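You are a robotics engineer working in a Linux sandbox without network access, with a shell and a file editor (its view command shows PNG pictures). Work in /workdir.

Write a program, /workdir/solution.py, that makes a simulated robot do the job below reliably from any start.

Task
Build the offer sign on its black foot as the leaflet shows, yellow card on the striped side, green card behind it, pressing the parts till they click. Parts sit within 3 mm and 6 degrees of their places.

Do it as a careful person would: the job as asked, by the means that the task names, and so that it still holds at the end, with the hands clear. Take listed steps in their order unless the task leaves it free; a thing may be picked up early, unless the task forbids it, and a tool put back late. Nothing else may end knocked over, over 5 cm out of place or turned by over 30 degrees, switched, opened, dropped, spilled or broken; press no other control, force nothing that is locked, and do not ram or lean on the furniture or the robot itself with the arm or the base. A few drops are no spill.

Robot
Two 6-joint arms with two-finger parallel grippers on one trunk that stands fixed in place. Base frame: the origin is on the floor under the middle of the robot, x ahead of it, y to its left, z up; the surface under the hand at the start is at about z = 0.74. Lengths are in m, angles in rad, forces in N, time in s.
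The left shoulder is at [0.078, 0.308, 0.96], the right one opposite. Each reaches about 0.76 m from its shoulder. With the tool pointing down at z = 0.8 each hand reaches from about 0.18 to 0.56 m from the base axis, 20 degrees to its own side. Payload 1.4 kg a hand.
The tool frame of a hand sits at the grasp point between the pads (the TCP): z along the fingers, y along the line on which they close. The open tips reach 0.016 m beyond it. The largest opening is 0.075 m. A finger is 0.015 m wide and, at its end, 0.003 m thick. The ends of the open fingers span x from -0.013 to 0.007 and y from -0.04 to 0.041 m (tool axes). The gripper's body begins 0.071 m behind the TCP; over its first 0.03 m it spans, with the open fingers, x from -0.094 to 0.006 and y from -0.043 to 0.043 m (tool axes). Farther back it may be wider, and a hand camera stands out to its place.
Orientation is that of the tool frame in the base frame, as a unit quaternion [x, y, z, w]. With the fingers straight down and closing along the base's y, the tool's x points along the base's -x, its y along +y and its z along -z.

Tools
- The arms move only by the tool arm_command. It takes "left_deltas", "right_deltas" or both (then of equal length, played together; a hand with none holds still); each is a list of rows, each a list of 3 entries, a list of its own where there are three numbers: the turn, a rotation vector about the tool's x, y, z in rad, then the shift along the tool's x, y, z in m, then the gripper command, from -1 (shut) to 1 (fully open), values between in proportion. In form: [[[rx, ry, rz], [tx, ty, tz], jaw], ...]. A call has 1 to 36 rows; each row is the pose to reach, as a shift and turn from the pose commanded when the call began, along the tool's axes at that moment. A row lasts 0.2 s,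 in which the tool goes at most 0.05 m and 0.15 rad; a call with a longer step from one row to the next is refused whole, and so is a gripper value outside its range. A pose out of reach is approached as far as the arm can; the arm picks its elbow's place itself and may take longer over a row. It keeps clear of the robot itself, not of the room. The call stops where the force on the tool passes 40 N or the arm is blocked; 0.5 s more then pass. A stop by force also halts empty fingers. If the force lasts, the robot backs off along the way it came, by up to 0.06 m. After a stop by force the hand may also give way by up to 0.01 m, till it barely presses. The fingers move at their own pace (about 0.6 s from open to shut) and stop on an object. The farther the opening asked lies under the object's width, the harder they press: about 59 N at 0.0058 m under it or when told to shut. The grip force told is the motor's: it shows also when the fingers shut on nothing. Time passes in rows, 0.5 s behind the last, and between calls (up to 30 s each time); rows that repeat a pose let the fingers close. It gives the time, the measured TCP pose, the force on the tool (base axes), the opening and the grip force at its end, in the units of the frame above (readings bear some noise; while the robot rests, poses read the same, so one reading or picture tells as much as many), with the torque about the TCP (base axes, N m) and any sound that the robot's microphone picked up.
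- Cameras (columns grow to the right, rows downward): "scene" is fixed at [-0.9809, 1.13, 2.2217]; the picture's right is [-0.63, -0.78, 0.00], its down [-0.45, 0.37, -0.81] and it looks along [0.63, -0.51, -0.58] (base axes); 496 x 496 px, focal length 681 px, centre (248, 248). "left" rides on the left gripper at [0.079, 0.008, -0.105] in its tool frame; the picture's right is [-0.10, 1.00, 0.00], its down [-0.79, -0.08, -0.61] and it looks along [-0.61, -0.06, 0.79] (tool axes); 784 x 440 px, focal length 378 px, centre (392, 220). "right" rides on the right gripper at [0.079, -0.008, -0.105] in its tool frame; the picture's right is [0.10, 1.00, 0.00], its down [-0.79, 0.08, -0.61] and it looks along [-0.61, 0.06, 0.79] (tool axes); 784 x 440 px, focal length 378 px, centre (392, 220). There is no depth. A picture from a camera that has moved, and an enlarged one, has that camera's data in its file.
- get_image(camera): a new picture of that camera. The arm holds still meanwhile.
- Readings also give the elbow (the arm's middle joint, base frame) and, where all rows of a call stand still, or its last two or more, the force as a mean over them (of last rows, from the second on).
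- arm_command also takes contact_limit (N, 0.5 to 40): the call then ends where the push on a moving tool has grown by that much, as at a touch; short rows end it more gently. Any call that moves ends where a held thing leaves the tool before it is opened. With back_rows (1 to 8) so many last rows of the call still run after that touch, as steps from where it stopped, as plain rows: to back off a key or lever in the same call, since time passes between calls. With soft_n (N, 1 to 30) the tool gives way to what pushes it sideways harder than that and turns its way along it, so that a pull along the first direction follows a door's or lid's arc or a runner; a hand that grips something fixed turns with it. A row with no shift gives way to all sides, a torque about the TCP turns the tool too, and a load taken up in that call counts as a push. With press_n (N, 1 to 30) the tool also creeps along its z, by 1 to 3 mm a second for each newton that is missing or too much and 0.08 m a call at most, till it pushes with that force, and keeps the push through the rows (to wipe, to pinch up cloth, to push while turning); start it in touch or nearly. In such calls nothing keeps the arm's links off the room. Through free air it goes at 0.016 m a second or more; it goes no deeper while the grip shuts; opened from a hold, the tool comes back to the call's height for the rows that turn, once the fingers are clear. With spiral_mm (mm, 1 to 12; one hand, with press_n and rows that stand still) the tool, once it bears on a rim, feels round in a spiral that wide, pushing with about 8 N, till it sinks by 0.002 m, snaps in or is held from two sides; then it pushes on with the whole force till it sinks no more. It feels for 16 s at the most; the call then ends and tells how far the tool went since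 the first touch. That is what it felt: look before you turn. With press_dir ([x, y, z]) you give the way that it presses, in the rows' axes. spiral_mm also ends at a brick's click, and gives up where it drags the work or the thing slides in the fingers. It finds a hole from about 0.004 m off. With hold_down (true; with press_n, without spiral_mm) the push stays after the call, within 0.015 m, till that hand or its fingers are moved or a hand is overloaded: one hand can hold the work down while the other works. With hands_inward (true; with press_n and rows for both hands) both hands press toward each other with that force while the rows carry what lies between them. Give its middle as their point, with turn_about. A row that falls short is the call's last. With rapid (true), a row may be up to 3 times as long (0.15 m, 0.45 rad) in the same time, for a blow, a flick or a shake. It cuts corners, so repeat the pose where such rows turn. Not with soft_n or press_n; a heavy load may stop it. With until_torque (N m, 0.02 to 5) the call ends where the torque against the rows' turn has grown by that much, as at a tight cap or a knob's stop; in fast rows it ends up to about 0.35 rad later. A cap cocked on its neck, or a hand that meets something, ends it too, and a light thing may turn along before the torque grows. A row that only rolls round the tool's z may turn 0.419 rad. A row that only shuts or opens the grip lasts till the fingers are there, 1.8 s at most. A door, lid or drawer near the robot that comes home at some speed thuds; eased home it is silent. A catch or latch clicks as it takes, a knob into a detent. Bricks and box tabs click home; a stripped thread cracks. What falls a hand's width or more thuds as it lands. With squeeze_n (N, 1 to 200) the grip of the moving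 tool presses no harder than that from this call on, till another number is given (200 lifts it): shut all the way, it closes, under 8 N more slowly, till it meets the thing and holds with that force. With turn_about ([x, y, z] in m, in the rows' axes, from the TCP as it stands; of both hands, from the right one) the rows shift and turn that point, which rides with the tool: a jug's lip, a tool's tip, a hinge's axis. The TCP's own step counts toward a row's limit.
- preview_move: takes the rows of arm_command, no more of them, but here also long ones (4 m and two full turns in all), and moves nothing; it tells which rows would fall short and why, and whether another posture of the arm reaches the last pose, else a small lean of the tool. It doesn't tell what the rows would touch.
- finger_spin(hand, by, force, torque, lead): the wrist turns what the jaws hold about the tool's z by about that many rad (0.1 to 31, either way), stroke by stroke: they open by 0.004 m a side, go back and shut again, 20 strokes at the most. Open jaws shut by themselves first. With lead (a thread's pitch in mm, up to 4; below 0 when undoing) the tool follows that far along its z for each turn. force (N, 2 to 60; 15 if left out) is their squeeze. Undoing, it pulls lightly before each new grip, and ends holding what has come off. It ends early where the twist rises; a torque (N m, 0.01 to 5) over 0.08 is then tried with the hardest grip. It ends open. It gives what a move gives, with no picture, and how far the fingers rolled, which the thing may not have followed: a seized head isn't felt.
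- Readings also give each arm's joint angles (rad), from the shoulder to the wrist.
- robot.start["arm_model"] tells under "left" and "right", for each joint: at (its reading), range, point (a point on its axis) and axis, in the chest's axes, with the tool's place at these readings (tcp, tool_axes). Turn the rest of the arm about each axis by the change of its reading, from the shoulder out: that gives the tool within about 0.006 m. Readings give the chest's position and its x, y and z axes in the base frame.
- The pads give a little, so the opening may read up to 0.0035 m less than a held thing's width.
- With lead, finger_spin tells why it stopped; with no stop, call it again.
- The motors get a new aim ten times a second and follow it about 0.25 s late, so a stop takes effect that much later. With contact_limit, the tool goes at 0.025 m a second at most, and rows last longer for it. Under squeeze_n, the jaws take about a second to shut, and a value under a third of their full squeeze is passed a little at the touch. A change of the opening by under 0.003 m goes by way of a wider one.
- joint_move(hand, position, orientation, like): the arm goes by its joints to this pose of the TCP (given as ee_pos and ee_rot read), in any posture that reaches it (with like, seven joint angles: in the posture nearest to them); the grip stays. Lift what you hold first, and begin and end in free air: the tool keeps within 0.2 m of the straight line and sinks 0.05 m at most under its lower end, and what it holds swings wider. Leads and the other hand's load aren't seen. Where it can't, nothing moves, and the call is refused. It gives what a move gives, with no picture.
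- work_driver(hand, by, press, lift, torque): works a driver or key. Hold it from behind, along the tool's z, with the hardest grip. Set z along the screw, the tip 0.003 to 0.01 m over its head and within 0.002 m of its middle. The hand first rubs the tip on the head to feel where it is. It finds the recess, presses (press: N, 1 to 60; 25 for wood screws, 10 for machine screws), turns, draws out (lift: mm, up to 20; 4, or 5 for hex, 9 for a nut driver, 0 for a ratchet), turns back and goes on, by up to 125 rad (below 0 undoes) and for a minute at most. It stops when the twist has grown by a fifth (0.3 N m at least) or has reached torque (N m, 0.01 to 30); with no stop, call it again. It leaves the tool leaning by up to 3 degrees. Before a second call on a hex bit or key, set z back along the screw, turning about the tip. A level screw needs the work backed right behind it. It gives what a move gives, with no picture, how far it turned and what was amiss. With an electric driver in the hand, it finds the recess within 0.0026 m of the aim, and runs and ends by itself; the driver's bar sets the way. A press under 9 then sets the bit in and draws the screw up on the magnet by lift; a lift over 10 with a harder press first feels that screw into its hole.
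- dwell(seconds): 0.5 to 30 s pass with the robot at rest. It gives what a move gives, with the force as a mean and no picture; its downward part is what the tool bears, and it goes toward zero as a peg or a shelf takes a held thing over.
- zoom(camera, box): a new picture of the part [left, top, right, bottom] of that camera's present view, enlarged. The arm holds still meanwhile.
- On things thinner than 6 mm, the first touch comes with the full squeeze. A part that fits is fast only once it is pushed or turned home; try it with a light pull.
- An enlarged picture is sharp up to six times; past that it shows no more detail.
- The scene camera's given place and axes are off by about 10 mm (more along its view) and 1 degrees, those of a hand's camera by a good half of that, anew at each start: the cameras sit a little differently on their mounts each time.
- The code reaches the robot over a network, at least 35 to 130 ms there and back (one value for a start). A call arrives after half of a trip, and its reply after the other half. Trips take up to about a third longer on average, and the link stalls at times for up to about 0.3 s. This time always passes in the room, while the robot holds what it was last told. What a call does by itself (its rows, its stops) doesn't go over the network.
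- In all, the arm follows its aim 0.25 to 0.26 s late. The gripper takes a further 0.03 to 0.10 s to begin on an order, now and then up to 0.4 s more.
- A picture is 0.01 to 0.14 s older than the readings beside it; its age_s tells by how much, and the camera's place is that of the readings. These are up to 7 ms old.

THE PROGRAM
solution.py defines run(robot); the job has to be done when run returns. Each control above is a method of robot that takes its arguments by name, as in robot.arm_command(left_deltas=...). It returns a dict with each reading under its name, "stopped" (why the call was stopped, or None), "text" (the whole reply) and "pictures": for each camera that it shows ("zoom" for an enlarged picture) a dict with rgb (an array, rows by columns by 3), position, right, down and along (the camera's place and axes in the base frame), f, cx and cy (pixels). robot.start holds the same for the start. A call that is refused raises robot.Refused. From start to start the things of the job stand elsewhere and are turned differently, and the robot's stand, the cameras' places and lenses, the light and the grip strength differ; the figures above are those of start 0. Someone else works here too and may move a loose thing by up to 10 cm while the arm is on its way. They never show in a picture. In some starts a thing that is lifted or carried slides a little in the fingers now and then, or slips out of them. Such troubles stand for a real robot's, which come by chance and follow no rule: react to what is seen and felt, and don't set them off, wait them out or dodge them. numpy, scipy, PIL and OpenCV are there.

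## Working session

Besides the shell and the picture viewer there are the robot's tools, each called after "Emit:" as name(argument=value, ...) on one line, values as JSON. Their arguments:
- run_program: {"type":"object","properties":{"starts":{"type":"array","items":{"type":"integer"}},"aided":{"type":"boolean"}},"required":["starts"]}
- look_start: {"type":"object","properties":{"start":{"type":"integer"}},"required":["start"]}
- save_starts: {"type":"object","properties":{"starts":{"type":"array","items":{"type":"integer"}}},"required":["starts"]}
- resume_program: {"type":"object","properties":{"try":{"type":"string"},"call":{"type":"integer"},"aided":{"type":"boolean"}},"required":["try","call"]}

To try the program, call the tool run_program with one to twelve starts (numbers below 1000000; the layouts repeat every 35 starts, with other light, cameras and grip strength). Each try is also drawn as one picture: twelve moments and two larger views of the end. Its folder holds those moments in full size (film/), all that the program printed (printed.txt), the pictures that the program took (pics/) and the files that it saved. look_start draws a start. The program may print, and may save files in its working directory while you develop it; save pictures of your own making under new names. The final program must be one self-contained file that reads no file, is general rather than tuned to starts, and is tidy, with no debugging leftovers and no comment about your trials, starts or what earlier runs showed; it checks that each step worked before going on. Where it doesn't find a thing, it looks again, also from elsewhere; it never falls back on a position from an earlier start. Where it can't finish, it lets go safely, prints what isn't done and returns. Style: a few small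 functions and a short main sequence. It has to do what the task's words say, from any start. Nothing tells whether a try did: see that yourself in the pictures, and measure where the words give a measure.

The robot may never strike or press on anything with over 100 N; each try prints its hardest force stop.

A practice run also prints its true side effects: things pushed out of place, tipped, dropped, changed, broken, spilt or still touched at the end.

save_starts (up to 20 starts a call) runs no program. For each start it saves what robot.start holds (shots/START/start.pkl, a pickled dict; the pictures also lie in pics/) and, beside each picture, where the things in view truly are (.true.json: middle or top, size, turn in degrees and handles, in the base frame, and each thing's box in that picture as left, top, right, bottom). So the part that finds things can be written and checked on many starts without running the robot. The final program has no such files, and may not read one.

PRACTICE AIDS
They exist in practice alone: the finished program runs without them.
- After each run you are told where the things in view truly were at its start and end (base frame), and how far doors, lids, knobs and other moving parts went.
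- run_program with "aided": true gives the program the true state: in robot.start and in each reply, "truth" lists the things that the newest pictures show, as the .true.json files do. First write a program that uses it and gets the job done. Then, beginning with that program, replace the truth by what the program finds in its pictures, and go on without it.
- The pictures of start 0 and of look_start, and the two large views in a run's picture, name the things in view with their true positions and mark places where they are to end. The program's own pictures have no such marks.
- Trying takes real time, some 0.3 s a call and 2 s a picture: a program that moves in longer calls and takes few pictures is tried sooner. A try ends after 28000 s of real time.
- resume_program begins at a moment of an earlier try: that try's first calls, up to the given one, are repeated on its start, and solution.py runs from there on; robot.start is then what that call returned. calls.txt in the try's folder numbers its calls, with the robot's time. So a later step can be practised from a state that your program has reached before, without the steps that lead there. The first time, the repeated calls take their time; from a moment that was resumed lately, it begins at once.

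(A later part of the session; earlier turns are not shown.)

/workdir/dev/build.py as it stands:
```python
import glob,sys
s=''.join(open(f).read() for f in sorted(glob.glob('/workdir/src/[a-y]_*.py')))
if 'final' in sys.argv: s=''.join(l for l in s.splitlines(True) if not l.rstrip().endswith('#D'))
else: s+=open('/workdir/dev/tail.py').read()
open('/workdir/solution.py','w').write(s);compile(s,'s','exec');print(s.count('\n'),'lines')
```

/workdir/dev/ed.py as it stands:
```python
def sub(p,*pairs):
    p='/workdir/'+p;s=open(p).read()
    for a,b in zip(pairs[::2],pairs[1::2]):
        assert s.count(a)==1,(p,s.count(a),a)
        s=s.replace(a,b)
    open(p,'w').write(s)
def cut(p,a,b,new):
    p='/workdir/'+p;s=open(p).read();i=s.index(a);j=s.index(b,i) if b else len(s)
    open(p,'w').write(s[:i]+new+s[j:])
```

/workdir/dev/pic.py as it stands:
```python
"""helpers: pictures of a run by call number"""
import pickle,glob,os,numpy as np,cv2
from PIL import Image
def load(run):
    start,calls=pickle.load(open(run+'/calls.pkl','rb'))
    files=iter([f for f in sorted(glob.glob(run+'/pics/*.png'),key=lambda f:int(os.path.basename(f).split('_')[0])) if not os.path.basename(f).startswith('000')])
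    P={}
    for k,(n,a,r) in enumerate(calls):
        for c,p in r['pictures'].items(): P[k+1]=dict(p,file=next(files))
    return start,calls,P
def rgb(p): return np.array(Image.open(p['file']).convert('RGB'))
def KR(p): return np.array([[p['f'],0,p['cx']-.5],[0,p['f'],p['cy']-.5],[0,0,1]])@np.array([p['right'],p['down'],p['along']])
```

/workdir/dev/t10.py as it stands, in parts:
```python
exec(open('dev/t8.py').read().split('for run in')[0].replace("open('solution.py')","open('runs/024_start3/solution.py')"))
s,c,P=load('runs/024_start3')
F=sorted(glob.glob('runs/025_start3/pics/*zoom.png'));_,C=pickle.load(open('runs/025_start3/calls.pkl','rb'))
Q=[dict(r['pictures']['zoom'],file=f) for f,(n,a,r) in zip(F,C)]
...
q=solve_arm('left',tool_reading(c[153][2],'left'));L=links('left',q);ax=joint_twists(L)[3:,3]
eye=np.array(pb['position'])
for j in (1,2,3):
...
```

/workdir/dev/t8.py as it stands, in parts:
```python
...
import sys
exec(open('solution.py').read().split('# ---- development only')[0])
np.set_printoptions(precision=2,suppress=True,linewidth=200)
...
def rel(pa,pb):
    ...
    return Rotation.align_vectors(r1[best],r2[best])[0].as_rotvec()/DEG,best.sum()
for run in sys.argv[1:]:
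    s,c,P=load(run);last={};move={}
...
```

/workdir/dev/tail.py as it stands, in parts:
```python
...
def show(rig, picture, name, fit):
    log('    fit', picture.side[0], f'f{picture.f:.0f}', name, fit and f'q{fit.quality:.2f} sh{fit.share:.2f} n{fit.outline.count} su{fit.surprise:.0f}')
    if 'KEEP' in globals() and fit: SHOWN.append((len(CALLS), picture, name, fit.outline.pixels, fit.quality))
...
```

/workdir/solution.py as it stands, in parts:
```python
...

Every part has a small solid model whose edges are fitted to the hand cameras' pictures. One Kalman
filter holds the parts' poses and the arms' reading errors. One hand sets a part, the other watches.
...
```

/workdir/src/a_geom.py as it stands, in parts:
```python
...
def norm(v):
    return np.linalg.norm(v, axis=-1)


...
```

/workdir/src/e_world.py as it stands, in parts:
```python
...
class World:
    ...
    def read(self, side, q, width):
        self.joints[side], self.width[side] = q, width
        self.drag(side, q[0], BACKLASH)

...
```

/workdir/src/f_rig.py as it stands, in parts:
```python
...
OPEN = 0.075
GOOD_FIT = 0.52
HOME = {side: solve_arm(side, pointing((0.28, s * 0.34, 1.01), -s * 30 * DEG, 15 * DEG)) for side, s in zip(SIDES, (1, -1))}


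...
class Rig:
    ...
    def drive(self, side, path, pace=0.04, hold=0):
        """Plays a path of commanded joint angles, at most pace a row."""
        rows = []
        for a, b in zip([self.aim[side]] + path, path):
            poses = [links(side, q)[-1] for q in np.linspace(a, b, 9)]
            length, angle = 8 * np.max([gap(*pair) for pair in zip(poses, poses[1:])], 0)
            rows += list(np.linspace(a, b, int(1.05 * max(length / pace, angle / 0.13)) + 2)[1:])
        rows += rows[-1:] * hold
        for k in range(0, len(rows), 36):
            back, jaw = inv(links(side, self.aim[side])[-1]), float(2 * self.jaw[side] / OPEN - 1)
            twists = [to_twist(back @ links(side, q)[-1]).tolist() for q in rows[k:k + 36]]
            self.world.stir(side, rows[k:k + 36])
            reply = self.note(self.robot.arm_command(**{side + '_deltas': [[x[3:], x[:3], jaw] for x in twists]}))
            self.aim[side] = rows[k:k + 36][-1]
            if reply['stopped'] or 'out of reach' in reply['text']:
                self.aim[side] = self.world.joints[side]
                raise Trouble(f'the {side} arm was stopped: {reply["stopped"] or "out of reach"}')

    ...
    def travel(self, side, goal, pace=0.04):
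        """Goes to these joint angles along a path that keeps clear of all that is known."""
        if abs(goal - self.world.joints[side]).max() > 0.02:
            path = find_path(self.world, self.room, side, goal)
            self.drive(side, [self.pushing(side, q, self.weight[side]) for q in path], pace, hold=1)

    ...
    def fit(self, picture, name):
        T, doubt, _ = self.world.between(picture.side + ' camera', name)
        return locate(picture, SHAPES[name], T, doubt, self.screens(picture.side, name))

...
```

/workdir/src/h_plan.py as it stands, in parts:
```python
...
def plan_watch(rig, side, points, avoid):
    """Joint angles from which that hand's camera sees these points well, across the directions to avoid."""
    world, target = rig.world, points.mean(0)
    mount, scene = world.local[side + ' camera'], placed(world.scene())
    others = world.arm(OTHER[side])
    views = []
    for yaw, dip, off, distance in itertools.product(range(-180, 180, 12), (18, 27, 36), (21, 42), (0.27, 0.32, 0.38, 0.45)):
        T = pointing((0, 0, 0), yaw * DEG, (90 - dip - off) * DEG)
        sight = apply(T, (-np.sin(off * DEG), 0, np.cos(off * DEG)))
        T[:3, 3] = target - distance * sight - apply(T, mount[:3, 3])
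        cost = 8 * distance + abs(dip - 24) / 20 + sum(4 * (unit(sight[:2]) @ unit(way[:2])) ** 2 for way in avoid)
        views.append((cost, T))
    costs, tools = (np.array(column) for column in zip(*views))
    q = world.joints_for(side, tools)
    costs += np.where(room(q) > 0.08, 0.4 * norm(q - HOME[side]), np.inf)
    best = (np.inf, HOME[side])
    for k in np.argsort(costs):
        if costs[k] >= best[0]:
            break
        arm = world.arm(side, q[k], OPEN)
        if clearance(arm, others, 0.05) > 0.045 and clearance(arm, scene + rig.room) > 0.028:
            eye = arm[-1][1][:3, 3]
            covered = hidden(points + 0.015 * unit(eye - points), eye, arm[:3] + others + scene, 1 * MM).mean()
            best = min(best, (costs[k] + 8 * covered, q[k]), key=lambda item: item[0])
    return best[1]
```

Emit:
resume_program(try="024_start3", call=153)

```text
start 3: the program ran to its end; ended at 281 s after 25 calls; force stops 0; side effects: sg card green is still touched; picture: runs/026_start3/film.png
truly, at the start (base frame, m): sign foot middle [0.471, -0.163, 0.757], turned -15.0 degrees; pointer arrow middle [0.345, -0.09, 0.751], turned 4.0 degrees; green offer card middle [0.43, 0.004, 0.782], turned -95.0 degrees; yellow offer card middle [0.474, 0.0, 0.782], turned -95.0 degrees; sign stem middle [0.344, -0.193, 0.784], turned -91.0 degrees; card frame middle [0.538, -0.006, 0.817], turned -95.0 degrees; top rail middle [0.514, -0.303, 0.75], turned 44.0 degrees; sale star middle [0.308, 0.053, 0.771], turned -124.0 degrees; parts block middle [0.488, -0.001, 0.758], turned -95.0 degrees; number two block middle [0.56, -0.494, 0.756], turned -85.0 degrees
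truly, at the end (base frame, m): sign foot middle [0.471, -0.163, 0.757], turned -15.0 degrees; pointer arrow middle [0.496, -0.17, 0.785], turned -15.0 degrees; green offer card middle [0.47, -0.159, 0.986], turned 166.0 degrees; yellow offer card middle [0.474, 0.0, 0.782], turned -95.0 degrees; sign stem middle [0.471, -0.163, 0.8], turned -105.0 degrees; card frame middle [0.471, -0.163, 0.884], turned -15.0 degrees; top rail middle [0.514, -0.303, 0.75], turned 44.0 degrees; sale star middle [0.308, 0.053, 0.771], turned -124.0 degrees; offer sign leaflet middle [0.713, -0.132, 0.873], turned -86.0 degrees; parts block middle [0.488, -0.001, 0.758], turned -95.0 degrees; number two block middle [0.56, -0.494, 0.756], turned -85.0 degrees
232.0 None [0.415, 0.897, 0.0, 0.492, 1.456, 0.745, -1.054]
238.2 None [-0.173, -0.234, 0.0, 1.895, 1.278, 1.403, -0.686]
242.6 None [0.414, 0.885, 0.0, 0.494, 1.438, 0.75, -1.051]
248.9 None [-0.176, -0.232, 0.0, 1.894, 1.278, 1.403, -0.689]
252.2 None [0.414, 0.869, 0.0, 0.511, 1.421, 0.749, -1.052]
258.5 None [-0.182, -0.23, 0.0, 1.894, 1.279, 1.401, -0.691]
264.9 None [0.414, 0.918, 0.0, 0.463, 1.464, 0.754, -1.054]
271.1 None [-0.183, -0.227, 0.0, 1.888, 1.276, 1.396, -0.695]
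275.1 None [0.414, 0.894, 0.0, 0.494, 1.452, 0.752, -1.058]
281.3 None [-0.178, -0.236, 0.0, 1.892, 1.281, 1.398, -0.686]
```

```bash
cd /workdir; cat > dev/t9.py <<'E'
exec(open('dev/t8.py').read().split('for run in')[0].replace("open('solution.py')","open('runs/024_start3/solution.py')"))
F=sorted(glob.glob(sys.argv[1]+'/pics/*zoom.png'))
_,C=pickle.load(open(sys.argv[1]+'/calls.pkl','rb'))
Q=[dict(r['pictures']['zoom'],file=f) for f,(n,a,r) in zip(F[-len(C):],C)]
for a,b in zip(Q[::2],Q[1::2]): print(np.array(a['position']).round(4).tolist(),np.array(b['position']).round(4).tolist(),rel(a,b),rel(Q[1],b))
E
PYTHONPATH=dev:$PYTHONPATH python3 dev/t9.py runs/026_start3 2>&1 | grep -v -i warn
```

```text
[0.4953, 0.1403, 1.0217] [0.4955, 0.1398, 1.0202] (array([ 5.18,  2.87, -1.79]), np.int64(163)) (array([-0., -0., -0.]), np.int64(1470))
[0.4974, 0.1403, 1.0281] [0.4963, 0.1407, 1.0261] (array([ 0.89,  1.78, -0.14]), np.int64(276)) (array([-0.24, -0.33,  0.08]), np.int64(335))
[0.4975, 0.1402, 1.0297] [0.4963, 0.1407, 1.0266] (array([ 0.62,  1.13, -0.11]), np.int64(317)) (array([-0.27, -0.4 ,  0.15]), np.int64(339))
[0.4972, 0.1414, 1.0199] [0.4963, 0.1415, 1.0183] (array([ 0.93,  1.8 , -0.13]), np.int64(248)) (array([0.18, 0.15, 0.11]), np.int64(372))
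[0.4955, 0.1416, 1.0234] [0.4955, 0.1416, 1.0233] (array([ 0.01,  0.  , -0.01]), np.int64(819)) (array([-0.15, -0.11, -0.07]), np.int64(477))
```

```bash
cd /workdir; PYTHONPATH=dev:$PYTHONPATH python3 - <<'E'
from ed import *
sub('src/f_rig.py',"        rows += rows[-1:] * hold\n","        rows += rows[-1:] * (hold + 5 * (rows[-1][2] < STRETCHED))\n",
"for q in path], pace, hold=1)","for q in path], pace, hold=3)",
'''"""Plays a path of commanded joint angles, at most pace a row."""''','''"""Plays a path of commanded joint angles, at most pace a row. A stretched arm gets more time to come to rest."""''',
"GOOD_FIT = 0.52\n","GOOD_FIT = 0.52\nSTRETCHED = 0.75\n")
sub('src/h_plan.py',"0.4 * norm(q - HOME[side]), np.inf)","0.4 * norm(q - HOME[side]) + 2 * (q[:, 2] < STRETCHED), np.inf)")
sub('dev/tail.py',"su{fit.surprise:.0f}')","su{fit.surprise:.0f} e{rig.world.joints[picture.side][2]:.2f}')")
E
python3 dev/build.py
```

```text
1482 lines
```

Emit:
run_program(starts=[5,6,7,8,9,10,11,12,13,14,15,16])

```text
start 5: the program ran to its end; ended at 85 s after 38 calls; force stops 0; side effects: sg foot is still touched; picture: runs/027_start5/film.png
truly, at the start (base frame, m): sign foot middle [0.578, 0.019, 0.757], turned 4.0 degrees; pointer arrow middle [0.4, 0.118, 0.751], turned -150.0 degrees; green offer card middle [0.488, 0.21, 0.782], turned -86.0 degrees; yellow offer card middle [0.533, 0.213, 0.782], turned -86.0 degrees; sign stem middle [0.476, 0.032, 0.784], turned -106.0 degrees; card frame middle [0.597, 0.218, 0.817], turned -86.0 degrees; top rail middle [0.479, -0.156, 0.75], turned 170.0 degrees; sale star middle [0.691, 0.105, 0.771], turned 75.0 degrees; number two block middle [0.66, -0.294, 0.756], turned -85.0 degrees;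 parts block middle [0.547, 0.214, 0.758], turned -86.0 degrees
truly, at the end (base frame, m): sign foot middle [0.386, -0.126, 1.019], turned -69.0 degrees; pointer arrow middle [0.4, 0.118, 0.751], turned -150.0 degrees; green offer card middle [0.488, 0.21, 0.782], turned -86.0 degrees; yellow offer card middle [0.533, 0.213, 0.782], turned -86.0 degrees; sign stem middle [0.476, 0.032, 0.784], turned -106.0 degrees; card frame middle [0.597, 0.218, 0.817], turned -86.0 degrees; top rail middle [0.479, -0.156, 0.75], turned 170.0 degrees; sale star middle [0.691, 0.105, 0.771], turned 75.0 degrees; number two block middle [0.66, -0.294, 0.756], turned -85.0 degrees
CRASH th], pace, hold=3)
    ~~~~~~~~~~^^^^^^^^^^^^^^^^^^^^^^^^^^^^^^^^^^^^^^^^^^^^^^^^^^^^^^^^^^^^^^^^^^^^^^^^^^^^^^
  File "solution.py", line 735, in drive
    raise Trouble(f'the {side} arm was stopped: {reply["stopped"] or "out of reach"}')
<run_path>.Trouble: the right arm was stopped: out of reach

start 6: the program ran to its end; ended at 712 s after 438 calls; force stops 0; side effects: none; picture: runs/027_start6/film.png
truly, at the start (base frame, m): sign foot middle [0.442, -0.158, 0.757], turned 116.0 degrees; pointer arrow middle [0.271, 0.026, 0.751], turned 95.0 degrees; green offer card middle [0.362, 0.02, 0.782], turned -97.0 degrees; yellow offer card middle [0.407, 0.015, 0.782], turned -97.0 degrees; sign stem middle [0.415, -0.311, 0.784], turned -117.0 degrees; card frame middle [0.47, 0.007, 0.817], turned -97.0 degrees; top rail middle [0.295, -0.241, 0.75], turned -77.0 degrees; sale star middle [0.563, -0.026, 0.771], turned -95.0 degrees; number two block middle [0.51, -0.494, 0.756], turned -85.0 degrees; number nine block middle [0.51, -0.557, 0.756], turned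 -94.0 degrees; parts block middle [0.42, 0.013, 0.758], turned -97.0 degrees
truly, at the end (base frame, m): sign foot middle [0.416, -0.184, 0.757], turned 29.0 degrees; pointer arrow middle [0.439, -0.171, 0.785], turned 29.0 degrees; green offer card middle [0.414, -0.18, 0.892], turned -151.0 degrees; yellow offer card middle [0.418, -0.187, 0.892], turned -151.0 degrees; sign stem middle [0.416, -0.184, 0.8], turned -61.0 degrees; card frame middle [0.416, -0.184, 0.884], turned -151.0 degrees; top rail middle [0.416, -0.184, 0.94], turned -151.0 degrees; sale star middle [0.416, -0.184, 0.973], turned -151.0 degrees; number two block middle [0.51, -0.494, 0.756], turned -85.0 degrees; number nine block middle [0.51, -0.557, 0.756], turned -94.0 degrees; number three block middle [0.582, -0.494, 0.756], turned -91.0 degrees; parts block middle [0.42, 0.013, 0.758], turned -97.0 degrees; number seven block middle [0.51, -0.62, 0.756], turned -99.0 degrees

start 7: the program ran to its end; ended at 766 s after 472 calls; force stops 0; side effects: sg star is still touched; picture: runs/027_start7/film.png
truly, at the start (base frame, m): sign foot middle [0.435, -0.054, 0.757], turned -88.0 degrees; pointer arrow middle [0.273, 0.034, 0.751], turned -127.0 degrees; green offer card middle [0.42, 0.118, 0.782], turned -100.0 degrees; yellow offer card middle [0.465, 0.111, 0.782], turned -100.0 degrees; sign stem middle [0.361, -0.061, 0.784], turned -68.0 degrees; card frame middle [0.527, 0.1, 0.817], turned -100.0 degrees; top rail middle [0.43, -0.201, 0.75], turned 122.0 degrees; sale star middle [0.323, 0.178, 0.771], turned -168.0 degrees; number two block middle [0.51, -0.394, 0.756], turned -85.0 degrees; parts block middle [0.478, 0.108, 0.758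], turned -100.0 degrees; number nine block middle [0.51, -0.457, 0.756], turned -94.0 degrees; offer sign leaflet middle [0.707, -0.036, 0.873], turned -82.0 degrees; number six block middle [0.582, -0.457, 0.756], turned -94.0 degrees; number seven block middle [0.51, -0.52, 0.756], turned -99.0 degrees
truly, at the end (base frame, m): sign foot middle [0.435, -0.054, 0.757], turned -88.0 degrees; pointer arrow middle [0.437, -0.08, 0.785], turned -88.0 degrees; yellow offer card middle [0.431, -0.054, 0.892], turned -87.0 degrees; sign stem middle [0.435, -0.054, 0.8], turned -88.0 degrees; card frame middle [0.435, -0.054, 0.884], turned -87.0 degrees; top rail middle [0.435, -0.054, 0.94], turned -88.0 degrees; sale star middle [0.32, 0.173, 0.825], turned -168.0 degrees; parts block middle [0.478, 0.108, 0.758], turned -100.0 degrees; offer sign leaflet middle [0.707, -0.036, 0.873], turned -82.0 degrees
CRASH ld=1)
    ~~~~~~~~~~^^^^^^^^^^^^^^^^^^^^^^^^^^^^^^^^^^^^^^^^^^^^^^^^^^^^^^^^^^^^^^^^^^^^^^^^^^^^^^^^^^^^^^^^^^^
  File "solution.py", line 735, in drive
    raise Trouble(f'the {side} arm was stopped: {reply["stopped"] or "out of reach"}')
<run_path>.Trouble: the right arm was stopped: out of reach

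start 8: the program ran to its end; ended at 508 s after 349 calls; force stops 0; side effects: none; picture: runs/027_start8/film.png
truly, at the start (base frame, m): sign foot middle [0.45, -0.014, 0.757], turned -152.0 degrees; pointer arrow middle [0.299, 0.029, 0.751], turned 27.0 degrees; green offer card middle [0.393, 0.166, 0.782], turned -99.0 degrees; yellow offer card middle [0.437, 0.159, 0.782], turned -99.0 degrees; sign stem middle [0.491, -0.138, 0.784], turned -124.0 degrees; card frame middle [0.5, 0.149, 0.817], turned -99.0 degrees; top rail middle [0.354, -0.152, 0.75], turned -176.0 degrees; sale star middle [0.313, 0.239, 0.771], turned 29.0 degrees; number nine block middle [0.51, -0.407, 0.756], turned -94.0 degrees; number seven block middle [0.51, -0.47, 0.756], turned -99.0 degrees; offer sign leaflet middle [0.696, -0.068, 0.873], turned -103.0 degrees; number eight block middle [0.654, -0.344, 0.756], turned -91.0 degrees; number one block middle [0.582, -0.47, 0.756], turned -83.0 degrees; parts block middle [0.45, 0.157, 0.758], turned -99.0 degrees
truly, at the end (base frame, m): sign foot middle [0.451, -0.014, 0.757], turned -152.0 degrees; pointer arrow middle [0.427, -0.026, 0.785], turned -151.0 degrees; green offer card middle [0.453, -0.018, 0.892], turned -151.0 degrees; yellow offer card middle [0.449, -0.01, 0.892], turned -151.0 degrees; sign stem middle [0.451, -0.014, 0.8], turned -61.0 degrees; card frame middle [0.451, -0.014, 0.884], turned 29.0 degrees; top rail middle [0.45, -0.014, 0.941], turned -151.0 degrees; sale star middle [0.45, -0.014, 0.974], turned 29.0 degrees; number two block middle [0.51, -0.344, 0.756], turned -85.0 degrees; number nine block middle [0.51, -0.407, 0.756], turned -94.0 degrees;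 parts block middle [0.45, 0.156, 0.758], turned -99.0 degrees; number seven block middle [0.51, -0.47, 0.756], turned -99.0 degrees; number three block middle [0.582, -0.344, 0.756], turned -91.0 degrees; number six block middle [0.582, -0.407, 0.756], turned -94.0 degrees; number one block middle [0.582, -0.47, 0.756], turned -83.0 degrees

start 9: the program ran to its end; ended at 488 s after 311 calls; force stops 0; side effects: none; picture: runs/027_start9/film.png
truly, at the start (base frame, m): sign foot middle [0.48, -0.087, 0.757], turned -108.0 degrees; pointer arrow middle [0.249, -0.016, 0.751], turned 115.0 degrees; green offer card middle [0.393, 0.075, 0.782], turned -92.0 degrees; yellow offer card middle [0.438, 0.074, 0.782], turned -92.0 degrees; sign stem middle [0.397, -0.264, 0.784], turned -62.0 degrees; card frame middle [0.502, 0.072, 0.817], turned -92.0 degrees; top rail middle [0.273, -0.178, 0.75], turned 20.0 degrees; sale star middle [0.469, -0.244, 0.771], turned 72.0 degrees; number two block middle [0.51, -0.444, 0.756], turned -85.0 degrees; number nine block middle [0.51, -0.507, 0.756], turned -94.0 degrees; number six block middle [0.582, -0.507, 0.756], turned -94.0 degrees; number seven block middle [0.51, -0.57, 0.756], turned -99.0 degrees; offer sign leaflet middle [0.71, -0.17, 0.873], turned -94.0 degrees; number eight block middle [0.654, -0.444, 0.756], turned -91.0 degrees; number one block middle [0.582, -0.57, 0.756], turned -83.0 degrees; parts block middle [0.452, 0.073, 0.758], turned -92.0 degrees
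truly, at the end (base frame, m): sign foot middle [0.363, -0.078, 0.757], turned 155.0 degrees; pointer arrow middle [0.339, -0.066, 0.785], turned 155.0 degrees; green offer card middle [0.36, -0.082, 0.892], turned -25.0 degrees; yellow offer card middle [0.365, -0.074, 0.892], turned -25.0 degrees; sign stem middle [0.363, -0.078, 0.8], turned -115.0 degrees; card frame middle [0.363, -0.078, 0.884], turned -25.0 degrees; top rail middle [0.363, -0.078, 0.94], turned 155.0 degrees; sale star middle [0.363, -0.078, 0.973], turned -26.0 degrees; number two block middle [0.51, -0.444, 0.756], turned -85.0 degrees; number nine block middle [0.51, -0.507, 0.756], turned -94.0 degrees; parts block middle [0.452, 0.073, 0.758], turned -92.0 degrees; number three block middle [0.582, -0.444, 0.756], turned -91.0 degrees; number seven block middle [0.51, -0.57, 0.756], turned -99.0 degrees; number six block middle [0.582, -0.507, 0.756], turned -94.0 degrees

start 10: the program ran to its end; ended at 524 s after 334 calls; force stops 0; side effects: none; picture: runs/027_start10/film.png
truly, at the start (base frame, m): sign foot middle [0.457, -0.097, 0.757], turned 117.0 degrees; pointer arrow middle [0.321, -0.029, 0.751], turned 178.0 degrees; green offer card middle [0.413, 0.067, 0.782], turned -93.0 degrees; yellow offer card middle [0.458, 0.065, 0.782], turned -93.0 degrees; sign stem middle [0.407, -0.229, 0.784], turned -67.0 degrees; card frame middle [0.522, 0.062, 0.817], turned -93.0 degrees; top rail middle [0.333, -0.172, 0.75], turned 54.0 degrees; sale star middle [0.294, 0.07, 0.771], turned -144.0 degrees; parts block middle [0.472, 0.064, 0.758], turned -93.0 degrees; number two block middle [0.56, -0.444, 0.756], turned -85.0 degrees; offer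 sign leaflet middle [0.736, -0.143, 0.873], turned -75.0 degrees; number nine block middle [0.56, -0.507, 0.756], turned -94.0 degrees; number three block middle [0.632, -0.444, 0.756], turned -91.0 degrees
truly, at the end (base frame, m): sign foot middle [0.484, -0.104, 0.757], turned -165.0 degrees; pointer arrow middle [0.458, -0.111, 0.785], turned -165.0 degrees; green offer card middle [0.485, -0.109, 0.892], turned -165.0 degrees; yellow offer card middle [0.483, -0.1, 0.892], turned -165.0 degrees; sign stem middle [0.484, -0.104, 0.8], turned 15.0 degrees; card frame middle [0.484, -0.104, 0.884], turned -165.0 degrees; top rail middle [0.484, -0.104, 0.94], turned 15.0 degrees; sale star middle [0.484, -0.104, 0.973], turned -165.0 degrees; number two block middle [0.56, -0.444, 0.756], turned -85.0 degrees; number nine block middle [0.56, -0.507, 0.756], turned -94.0 degrees; parts block middle [0.472, 0.064, 0.758], turned -92.0 degrees; number seven block middle [0.56, -0.57, 0.756], turned -99.0 degrees; number three block middle [0.632, -0.444, 0.756], turned -91.0 degrees

start 11: the program ran to its end; ended at 235 s after 145 calls; force stops 0; side effects: none; picture: runs/027_start11/film.png
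truly, at the start (base frame, m): sign foot middle [0.449, -0.13, 0.757], turned -98.0 degrees; pointer arrow middle [0.283, 0.029, 0.751], turned 53.0 degrees; green offer card middle [0.398, 0.036, 0.782], turned -97.0 degrees; yellow offer card middle [0.442, 0.031, 0.782], turned -97.0 degrees; sign stem middle [0.391, -0.27, 0.784], turned -110.0 degrees; card frame middle [0.506, 0.023, 0.817], turned -97.0 degrees; top rail middle [0.528, -0.361, 0.75], turned -117.0 degrees; sale star middle [0.551, -0.171, 0.771], turned 71.0 degrees; number two block middle [0.51, -0.494, 0.756], turned -85.0 degrees; number nine block middle [0.51, -0.557, 0.756], turned -94.0 degrees; number three block middle [0.582, -0.494, 0.756], turned -91.0 degrees; number seven block middle [0.51, -0.62, 0.756], turned -99.0 degrees; number six block middle [0.582, -0.557, 0.756], turned -94.0 degrees; number eight block middle [0.654, -0.494, 0.756], turned -91.0 degrees; parts block middle [0.456, 0.029, 0.758], turned -97.0 degrees; offer sign leaflet middle [0.702, -0.174, 0.873], turned -94.0 degrees
truly, at the end (base frame, m): sign foot middle [0.413, -0.147, 0.757], turned 15.0 degrees; pointer arrow middle [0.283, 0.029, 0.751], turned 53.0 degrees; green offer card middle [0.398, 0.036, 0.782], turned -97.0 degrees; yellow offer card middle [0.442, 0.031, 0.782], turned -97.0 degrees; sign stem middle [0.449, -0.194, 0.757], turned -31.0 degrees; card frame middle [0.506, 0.023, 0.817], turned -97.0 degrees; top rail middle [0.528, -0.361, 0.75], turned -117.0 degrees; sale star middle [0.551, -0.171, 0.771], turned 71.0 degrees; number two block middle [0.51, -0.494, 0.756], turned -85.0 degrees; parts block middle [0.456, 0.029, 0.758], turned -97.0 degrees; number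 nine block middle [0.51, -0.557, 0.756], turned -94.0 degrees
CRASH t in BEACONS if root in roots and not world.carrier(root)])
    ~~~~^^^^^^^^^^^^^^^^^^^^^^^^^^^^^^^^^^^^^^^^^^^^^^^^^^^^^^^^^^^^^^^^^^^^^^^^^^^^^^
  File "solution.py", line 942, in find
    raise Trouble('could not find the ' + ' and the '.join(missing))
<run_path>.Trouble: could not find the stem

start 12: the program ran to its end; ended at 129 s after 62 calls; force stops 0; side effects: sg stem is still touched; picture: runs/027_start12/film.png
truly, at the start (base frame, m): sign foot middle [0.478, -0.172, 0.757], turned 83.0 degrees; pointer arrow middle [0.469, -0.06, 0.751], turned -166.0 degrees; green offer card middle [0.428, 0.054, 0.782], turned -91.0 degrees; yellow offer card middle [0.473, 0.053, 0.782], turned -91.0 degrees; sign stem middle [0.398, -0.117, 0.784], turned -128.0 degrees; card frame middle [0.536, 0.052, 0.817], turned -91.0 degrees; top rail middle [0.299, -0.143, 0.75], turned 142.0 degrees; sale star middle [0.392, -0.288, 0.771], turned -81.0 degrees; number two block middle [0.51, -0.444, 0.756], turned -85.0 degrees; parts block middle [0.486, 0.053, 0.758], turned -91.0 degrees; number three block middle [0.582, -0.444, 0.756], turned -91.0 degrees; number nine block middle [0.51, -0.507, 0.756], turned -94.0 degrees; offer sign leaflet middle [0.721, -0.138, 0.873], turned -81.0 degrees; number six block middle [0.582, -0.507, 0.756], turned -94.0 degrees; number eight block middle [0.654, -0.444, 0.756], turned -91.0 degrees
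truly, at the end (base frame, m): sign foot middle [0.301, 0.027, 0.757], turned 105.0 degrees; pointer arrow middle [0.469, -0.06, 0.751], turned -166.0 degrees; green offer card middle [0.428, 0.054, 0.782], turned -91.0 degrees; yellow offer card middle [0.473, 0.053, 0.782], turned -91.0 degrees; sign stem middle [0.299, 0.023, 0.831], turned -76.0 degrees; card frame middle [0.536, 0.052, 0.817], turned -91.0 degrees; top rail middle [0.299, -0.143, 0.75], turned 142.0 degrees; sale star middle [0.392, -0.288, 0.771], turned -81.0 degrees; parts block middle [0.486, 0.053, 0.758], turned -91.0 degrees; offer sign leaflet middle [0.721, -0.138, 0.873], turned -81.0 degrees
CRASH ld=1)
    ~~~~~~~~~~^^^^^^^^^^^^^^^^^^^^^^^^^^^^^^^^^^^^^^^^^^^^^^^^^^^^^^^^^^^^^^^^^^^^^^^^^^^^^^^^^^^^^^^^^^^
  File "solution.py", line 735, in drive
    raise Trouble(f'the {side} arm was stopped: {reply["stopped"] or "out of reach"}')
<run_path>.Trouble: the right arm was stopped: out of reach

start 13: the program ran to its end; ended at 509 s after 315 calls; force stops 0; side effects: none; picture: runs/027_start13/film.png
truly, at the start (base frame, m): sign foot middle [0.366, -0.158, 0.757], turned -166.0 degrees; pointer arrow middle [0.255, 0.003, 0.751], turned 14.0 degrees; green offer card middle [0.42, -0.009, 0.782], turned -93.0 degrees; yellow offer card middle [0.465, -0.011, 0.782], turned -93.0 degrees; sign stem middle [0.341, -0.265, 0.784], turned -109.0 degrees; card frame middle [0.529, -0.015, 0.817], turned -93.0 degrees; top rail middle [0.48, -0.301, 0.75], turned 161.0 degrees; sale star middle [0.235, -0.207, 0.771], turned -113.0 degrees; number nine block middle [0.51, -0.557, 0.756], turned -94.0 degrees; number three block middle [0.582, -0.494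, 0.756], turned -91.0 degrees; parts block middle [0.479, -0.012, 0.758], turned -93.0 degrees; number seven block middle [0.51, -0.62, 0.756], turned -99.0 degrees; number six block middle [0.582, -0.557, 0.756], turned -94.0 degrees
truly, at the end (base frame, m): sign foot middle [0.366, -0.152, 0.757], turned -170.0 degrees; pointer arrow middle [0.34, -0.157, 0.785], turned -170.0 degrees; green offer card middle [0.366, -0.157, 0.892], turned -170.0 degrees; yellow offer card middle [0.365, -0.149, 0.892], turned -170.0 degrees; sign stem middle [0.366, -0.152, 0.8], turned -80.0 degrees; card frame middle [0.366, -0.152, 0.884], turned -170.0 degrees; top rail middle [0.366, -0.152, 0.94], turned -170.0 degrees; sale star middle [0.366, -0.152, 0.973], turned -170.0 degrees; number two block middle [0.51, -0.494, 0.756], turned -85.0 degrees; number nine block middle [0.51, -0.557, 0.756], turned -94.0 degrees; number three block middle [0.582, -0.494, 0.756], turned -91.0 degrees; number seven block middle [0.51, -0.62, 0.756], turned -99.0 degrees

start 14: the program ran to its end; ended at 555 s after 369 calls; force stops 0; side effects: none; picture: runs/027_start14/film.png
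truly, at the start (base frame, m): sign foot middle [0.515, -0.094, 0.757], turned -99.0 degrees; pointer arrow middle [0.312, -0.044, 0.751], turned 119.0 degrees; green offer card middle [0.447, 0.082, 0.782], turned -96.0 degrees; yellow offer card middle [0.491, 0.078, 0.782], turned -96.0 degrees; sign stem middle [0.405, -0.155, 0.784], turned -79.0 degrees; card frame middle [0.555, 0.071, 0.817], turned -96.0 degrees; top rail middle [0.371, -0.239, 0.75], turned -127.0 degrees; sale star middle [0.6, -0.096, 0.771], turned 73.0 degrees; number two block middle [0.56, -0.394, 0.756], turned -85.0 degrees; number nine block middle [0.56, -0.457, 0.756], turned -94.0 degrees
truly, at the end (base frame, m): sign foot middle [0.447, -0.068, 0.757], turned 179.0 degrees; pointer arrow middle [0.421, -0.068, 0.785], turned 179.0 degrees; green offer card middle [0.447, -0.072, 0.892], turned 179.0 degrees; yellow offer card middle [0.447, -0.065, 0.892], turned -1.0 degrees; sign stem middle [0.447, -0.068, 0.8], turned -1.0 degrees; card frame middle [0.447, -0.068, 0.884], turned -1.0 degrees; top rail middle [0.447, -0.068, 0.94], turned 179.0 degrees; sale star middle [0.447, -0.068, 0.973], turned -1.0 degrees; number two block middle [0.56, -0.394, 0.756], turned -85.0 degrees; number nine block middle [0.56, -0.457, 0.756], turned -94.0 degrees; number seven block middle [0.56, -0.52, 0.756], turned -99.0 degrees; parts block middle [0.505, 0.076, 0.758], turned -96.0 degrees; number three block middle [0.632, -0.394, 0.756], turned -91.0 degrees

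start 15: the program ran to its end; ended at 547 s after 370 calls; force stops 0; side effects: none; picture: runs/027_start15/film.png
truly, at the start (base frame, m): sign foot middle [0.461, 0.058, 0.757], turned 25.0 degrees; pointer arrow middle [0.305, 0.054, 0.751], turned -75.0 degrees; green offer card middle [0.36, 0.224, 0.782], turned -92.0 degrees; yellow offer card middle [0.405, 0.223, 0.782], turned -92.0 degrees; sign stem middle [0.377, -0.042, 0.784], turned -117.0 degrees; card frame middle [0.469, 0.221, 0.817], turned -92.0 degrees; top rail middle [0.343, -0.151, 0.75], turned 120.0 degrees; sale star middle [0.517, -0.087, 0.771], turned -79.0 degrees; parts block middle [0.419, 0.222, 0.758], turned -92.0 degrees; number two block middle [0.56, -0.294, 0.756], turned -85.0 degrees; number nine block middle [0.56, -0.357, 0.756], turned -94.0 degrees; number three block middle [0.632, -0.294, 0.756], turned -91.0 degrees
truly, at the end (base frame, m): sign foot middle [0.461, 0.058, 0.757], turned 25.0 degrees; pointer arrow middle [0.484, 0.07, 0.785], turned 25.0 degrees; green offer card middle [0.46, 0.062, 0.892], turned -154.0 degrees; yellow offer card middle [0.463, 0.055, 0.892], turned -154.0 degrees; sign stem middle [0.461, 0.058, 0.8], turned -64.0 degrees; card frame middle [0.461, 0.058, 0.884], turned 26.0 degrees; top rail middle [0.461, 0.058, 0.94], turned -154.0 degrees; sale star middle [0.517, -0.087, 0.771], turned -79.0 degrees; number two block middle [0.56, -0.294, 0.756], turned -85.0 degrees; offer sign leaflet middle [0.756, -0.017, 0.873], turned -91.0 degrees; number three block middle [0.632, -0.294, 0.756], turned -91.0 degrees; number nine block middle [0.56, -0.357, 0.756], turned -94.0 degrees; number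 eight block middle [0.704, -0.294, 0.756], turned -91.0 degrees; number six block middle [0.632, -0.357, 0.756], turned -94.0 degrees; parts block middle [0.419, 0.222, 0.758], turned -92.0 degrees; number one block middle [0.704, -0.357, 0.756], turned -83.0 degrees
CRASH ^^^^^^^^^^^^^^^^^^^^^^^^^^^^^^^^^^^^^^^^^^^^^^^^^^^^^^
  File "solution.py", line 778, in travel
    path = find_path(self.world, self.room, side, goal)
  File "solution.py", line 999, in find_path
    raise Trouble(f'no free way for the {side} arm')
<run_path>.Trouble: no free way for the left arm

start 16: the program ran to its end; ended at 560 s after 341 calls; force stops 0; side effects: none; picture: runs/027_start16/film.png
truly, at the start (base frame, m): sign foot middle [0.444, 0.04, 0.757], turned 124.0 degrees; pointer arrow middle [0.281, 0.196, 0.751], turned -11.0 degrees; green offer card middle [0.378, 0.211, 0.782], turned -84.0 degrees; yellow offer card middle [0.423, 0.216, 0.782], turned -84.0 degrees; sign stem middle [0.385, -0.081, 0.784], turned -121.0 degrees; card frame middle [0.486, 0.223, 0.817], turned -84.0 degrees; top rail middle [0.294, -0.027, 0.75], turned 72.0 degrees; sale star middle [0.443, -0.088, 0.771], turned 90.0 degrees; parts block middle [0.436, 0.217, 0.758], turned -84.0 degrees; number two block middle [0.51, -0.294, 0.756], turned -85.0 degrees; number nine block middle [0.51, -0.357, 0.756], turned -94.0 degrees
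truly, at the end (base frame, m): sign foot middle [0.409, 0.067, 0.757], turned 22.0 degrees; pointer arrow middle [0.433, 0.077, 0.785], turned 22.0 degrees; green offer card middle [0.407, 0.071, 0.892], turned 22.0 degrees; yellow offer card middle [0.41, 0.063, 0.892], turned 22.0 degrees; sign stem middle [0.409, 0.067, 0.8], turned -157.0 degrees; card frame middle [0.409, 0.067, 0.884], turned 22.0 degrees; top rail middle [0.408, 0.066, 0.941], turned 22.0 degrees; sale star middle [0.408, 0.066, 0.974], turned 22.0 degrees; parts block middle [0.436, 0.217, 0.758], turned -84.0 degrees; number nine block middle [0.51, -0.357, 0.756], turned -94.0 degrees; number two block middle [0.51, -0.294, 0.756], turned -85.0 degrees; number seven block middle [0.51, -0.42, 0.756], turned -99.0 degrees; number six block middle [0.582, -0.357, 0.756], turned -94.0 degrees; number three block middle [0.582, -0.294, 0.756], turned -91.0 degrees; number one block middle [0.582, -0.42, 0.756], turned -83.0 degrees
```

```bash
cd /workdir; python3 dev/sum.py 12
```

```text
027_start10 footmove | stem@37 1.3r20 x1 | arrow@71 2.3r35 x1 | frame@108 7.7l35 tight3.2@108 x1 | green@144 1.4r25 x1 | yello@200 5.0r45 x1 | rail@242 1.2r25 
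   <258 stopped in row 14 (right hand): the held thing left the tool; the commanded pose is now the measured one ['heard: thud', 'stopped in row 14 (righ> 
   <258 TROUBLE rail the right arm was stopped: stopped in row 14 (right hand): the held thing left the tool; the commanded pose is now th> | rail@265 3.3r40 x1 | star@300 2.2r25 x1 | 334 calls cpu 82
027_start11 footmove | stem@48 1.1r20 
   <61 stopped in row 10 (right hand): the held thing left the tool; the commanded pose is now the measured one ['stopped in row 10 (right hand): the he> 
   <61 TROUBLE stem the right arm was stopped: stopped in row 10 (right hand): the held thing left the tool; the commanded pose is now th> | stem@78 1.4l30 
   <82 TROUBLE stem the stem is not where it was> !!<run_path>.Trouble: could not find the stem | 145 calls cpu 114
027_start12 footmove | stem@38 1.1r20 
   <53 None ["left hand out of reach, approached as far as the arm can: row 23 (row 23: the arm would meet the robot's body; short by 0.016 m and 0.105 > 
   <53 TROUBLE stem the left arm was stopped: out of reach> tight5.5@60 
   <61 None ['left hand out of reach, approached as far as the arm can: row 3 (row 3: the arm would meet the other arm; short by 0.021 m and 0.087 rad)'> 
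   <61 TROUBLE stem the left arm was stopped: out of reach> 
   <62 None ['right hand out of reach, approached as far as the arm can: row 1 (row 1: the arm would meet the other arm; short by 0.005 m and 0.0 rad)']> !!<run_path>.Trouble: the right arm was stopped: out of reach | 62 calls cpu 53
027_start13 | stem@16 1.0r15 x1 | arrow@46 7.4l-25 x1 | frame@117 3.7r25 x1 | green@160 3.5r10 ~green@166 x1 | yello@201 4.3r35 ~yello@205 ~yello@208 x1 | rail@239 1.0r25 x1 | star@269 11.6r-10 tight5.4@271 tight5.5@291 ~rail@295 x1 | 315 calls cpu 83
027_start14 footmove | stem@40 1.0r20 x1 | arrow@71 2.4l35 x5 | frame@126 4.8l25 tight3.8@128 x1 | green@169 3.0r25 ~green@175 ~green@181 tight4.3@186 x1 | yello@238 5.7l40 x1 | rail@297 1.2r25 x1 | star@333 2.9r40 x1 | 369 calls cpu 88
027_start15 | stem@16 1.2l20 x1 | arrow@57 2.3l25 x10 | frame@139 4.0l25 x1 | green@174 2.0r40 x1 | yello@247 4.6r50 tight1.8@266 x1 | rail@294 1.6l25 x1 | star@346 4.4l35 tight3.2@348 
   <365 stopped in row 1 (left hand): the arm was blocked (hand on something outside); the commanded pose is now the measured one ['stops so far: 1', 'st> 
   <365 TROUBLE star the left arm was stopped: stopped in row 1 (left hand): the arm was blocked (hand on something outside); the commande> 
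   <366 None ['stops so far: 1']> 
   <367 None ['stops so far: 1']> tight6.0@370 !!<run_path>.Trouble: no free way for the left arm | 370 calls cpu 90
027_start16 footmove 
   <32 stopped in row 23 (left hand): the held thing left the tool; the commanded pose is now the measured one ['stopped in row 23 (left hand): the held> 
   <32 TROUBLE foot the left arm was stopped: stopped in row 23 (left hand): the held thing left the tool; the commanded pose is now the > | stem@38 1.1l25 ~foot@76 x1 | arrow@76 5.3l-5 x3 | frame@126 3.6l25 tight1.3@128 x1 | green@162 2.7l30 x1 | yello@205 5.3l35 x1 | rail@250 1.3r30 x1 | star@300 2.2r30 
   <334 None ['heard: pop']> ~rail@339 x1 | 341 calls cpu 116
027_start5 footmove 
   <37 stopped in row 36 (left hand): the arm was blocked; the commanded pose is now the measured one ['stops so far: 1', 'stopped in row 36 (left hand)> 
   <37 TROUBLE foot the left arm was stopped: stopped in row 36 (left hand): the arm was blocked; the commanded pose is now the measured > 
   <38 None ['right hand out of reach, approached as far as the arm can: row 10 (row 10: the arm would meet the other arm; short by 0.004 m and 0.017 ra> !!<run_path>.Trouble: the right arm was stopped: out of reach | 38 calls cpu 47
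027_start6 footmove | stem@38 1.3r20 x1 | arrow@73 2.1r25 
   <222 TROUBLE arrow the arrow would not go in> x28 | frame@251 3.3r25 tight2.4@253 x1 | green@290 1.3r25 ~green@296 ~green@300 x1 | yello@337 4.1r45 x1 | rail@371 1.6r20 
   <378 None ['the right forearm leant on something, up to 5 N']> x1 | star@405 3.4r35 x1 | 438 calls cpu 88
027_start7 | stem@16 1.0r20 x1 | arrow@55 2.2r25 
   <201 TROUBLE arrow the arrow would not go in> x28 | frame@232 4.2l25 tight2.2@232 x1 | green@283 3.4l40 x1 | yello@344 5.6l40 x1 | rail@392 2.1r20 x1 | star@424 5.1r20 
   <427 None ['right hand out of reach, approached as far as the arm can: row 14 (row 14: the arm would meet the other arm; short by 0.02 m and 0.017 rad> 
   <427 TROUBLE star the right arm was stopped: out of reach> | star@433 5.1r20 
   <435 None ['right hand out of reach, approached as far as the arm can: row 12 (row 12: the arm would meet the other arm; short by 0.031 m and 0.017 ra> 
   <435 TROUBLE star the right arm was stopped: out of reach> | star@441 5.1r20 
   <443 None ['right hand out of reach, approached as far as the arm can: row 12 (row 12: the arm would meet the other arm; short by 0.029 m and 0.017 ra> 
   <443 TROUBLE star the right arm was stopped: out of reach> | star@449 5.1r20 
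   <451 None ['right hand out of reach, approached as far as the arm can: row 12 (row 12: the arm would meet the other arm; short by 0.027 m and 0.017 ra> 
   <451 TROUBLE star the right arm was stopped: out of reach> | star@457 5.1r20 
   <471 None ['right hand out of reach, approached as far as the arm can: row 2 (row 2: the arm would meet the other arm; short by 0.026 m and 0.0 rad)']> 
   <471 TROUBLE star the right arm was stopped: out of reach> 
   <472 None ['right hand out of reach, approached as far as the arm can: row 1 (row 1: the arm would meet the other arm; short by 0.005 m and 0.0 rad)']> !!<run_path>.Trouble: the right arm was stopped: out of reach | 472 calls cpu 105
027_start8 | stem@23 1.3r20 x1 | arrow@60 4.1l20 x1 | frame@102 4.0l25 tight0.3@104 x1 | green@141 1.3r30 x1 | yello@208 4.9r45 x2 | rail@281 1.0r25 x1 | star@313 8.1l30 
   <341 None ['heard: snap, pop']> ~rail@347 x1 | 349 calls cpu 87
027_start9 footmove | stem@38 1.2r20 x1 | arrow@70 2.2l30 x1 | frame@109 3.5l25 tight1.7@111 x1 | green@143 1.9l30 x1 | yello@186 4.3l35 x1 | rail@231 3.6r-5 
   <236 None ['the right forearm leant on something, up to 8 N']> 
   <237 None ['the right forearm leant on something, up to 10 N']> 
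   <238 None ['the right forearm leant on something, up to 13 N']> 
   <239 None ['the right forearm leant on something, up to 16 N']> 
   <240 None ['the right forearm leant on something, up to 18 N']> 
   <241 None ['the right forearm leant on something, up to 18 N']> ~rail@246 ~foot@259 x1 | star@273 2.6r25 ~star@291 ~star@295 x1 | 311 calls cpu 88
```

```bash
cd /workdir; cat > dev/lg.sh <<'E'
# lg.sh run from to [pattern]
awk -F'[][]' -v a=$2 -v b=$3 '$2>=a && $2<=b' runs/$1/log.txt | grep -E "${4:-.}" | cut -c1-${W:-200}
E
W=700 sh dev/lg.sh 027_start12 50 62 'TEXT|path|TROUBLE'; W=500 sh dev/lg.sh 027_start5 30 40 'TEXT|path|TROUBLE|foot to|grip'; W=500 sh dev/lg.sh 027_start15 346 370 ; W=400 sh dev/lg.sh 027_start7 424 430 'TEXT|path'
```

```text
[51]   path right 2 168 0.0
[52]   path left 14 163 0.0
[53] TEXT None ["left hand out of reach, approached as far as the arm can: row 23 (row 23: the arm would meet the robot's body; short by 0.016 m and 0.105 rad)"]
[53] TROUBLE stem the left arm was stopped: out of reach
[54]   path right 0 165 0.0
[57]   path left 0 156 0.0
[59]   path right 0 166 0.0
[60]   path left 162 163 5.5
[61] TEXT None ['left hand out of reach, approached as far as the arm can: row 3 (row 3: the arm would meet the other arm; short by 0.021 m and 0.087 rad)']
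[61] TROUBLE stem the left arm was stopped: out of reach
[62] TEXT None ['right hand out of reach, approached as far as the arm can: row 1 (row 1: the arm would meet the other arm; short by 0.005 m and 0.0 rad)']
[33] gripped foot 0.0296
[36]   path left 158 169 0.0
[37] TEXT stopped in row 36 (left hand): the arm was blocked; the commanded pose is now the measured one ['stops so far: 1', 'stopped in row 36 (left hand): the arm was blocked; the commanded pose is now the measured one']
[37] TROUBLE foot the left arm was stopped: stopped in row 36 (left hand): the arm was blocked; the commanded pose is now the measured one
[37]   path right 13 159 0.0
[38] TEXT None ['right hand out of reach, approached as far as the arm can: row 10 (row 10: the arm would meet the other arm; short by 0.004 m and 0.017 rad)', 'stops so far: 1']
[346]     fit l f798 frame q0.69 sh0.12 n141 su1 e0.87
[346]     fit r f1038 frame q0.71 sh0.53 n471 su2 e1.43
[346]     fit l f798 rail q0.69 sh0.58 n323 su1 e0.87
[346]     fit r f1038 rail q0.76 sh1.00 n304 su2 e1.43
[346]   off rail [ 0.07 -0.13  0.39  0.25 -0.03 -0.05] [0.22 0.21 0.16 0.34 0.16 0.21]
[346] SET rail True
[346] STEP star 4.4 left [0.    0.    0.038] 35
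[346]   path right 0 157 0.0
[348]   path left 165 166 3.2
[350]     fit l f977 star q0.63 sh0.63 n346 su4 e0.72
[351]     settle [ 0.24 -0.2  12.47] 0.8
[352]     settle [ 1.19  0.22 11.14] 0.98
[353]     settle [ 1.05  0.03 10.81] 0.91
[354]     settle [ 1.19  0.27 10.21] 0.83
[355]     settle [1.95 0.64 9.99] 0.87
[356]     settle [1.98 0.9  9.7 ] 0.88
[357]     settle [2.25 1.28 8.34] 0.96
[358]     settle [1.87 1.01 8.32] 0.79
[359]     fit l f704 star q0.53 sh0.99 n401 su21 e0.79
[359]     fit l f704 star q0.52 sh0.96 n394 su7 e0.79
[360]     settle [ 5.86  2.62 31.94] 3.03
[361]     settle [ 5.84  2.63 30.1 ] 2.84
[362]     settle [ 6.29  2.35 29.11] 2.74
[363]     settle [ 6.71  2.29 27.98] 2.78
[364]     settle [ 6.19  2.04 25.53] 2.61
[365] TEXT stopped in row 1 (left hand): the arm was blocked (hand on something outside); the commanded pose is now the measured one ['stops so far: 1', 'stopped in row 1 (left hand): the arm was blocked (hand on something outside); the commanded pose is now the measured one']
[365] TROUBLE star the left arm was stopped: stopped in row 1 (left hand): the arm was blocked (hand on something outside); the commanded pose is now the measured one
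[366] TEXT None ['stops so far: 1']
[366]   path right 0 157 0.0
[367] TEXT None ['stops so far: 1']
[368]     fit r f378 block q0.60 sh1.00 n147 su3 e1.58
[368]   patch foot [0.472 0.059 0.74 ] (np.float64(0.74), 0.87)
[368]   patch foot [ 0.728 -0.147  0.74 ] (np.float64(0.44), 0.71)
[369]   close foot (np.float64(0.75), 0.87)
[369]     fit r f1351 foot q0.75 sh0.89 n453 su0 e1.58
[369]   patch star [ 0.518 -0.089  0.74 ] (np.float64(0.72), 1.0)
[369]   patch star [0.447 0.14  0.74 ] (np.float64(0.29), 1.0)
[370]   close star (np.float64(0.73), 1.0)
[370]     fit r f2276 star q0.73 sh1.00 n363 su1 e1.58
[370]   path left 165 166 6.0
[370] Traceback (most recent call last):
[370] cpu 90
[424]   path left 0 159 0.0
[426]   path right 6 166 0.0
[427] TEXT None ['right hand out of reach, approached as far as the arm can: row 14 (row 14: the arm would meet the other arm; short by 0.02 m and 0.017 rad)']
[427]   path right 0 163 0.0
```

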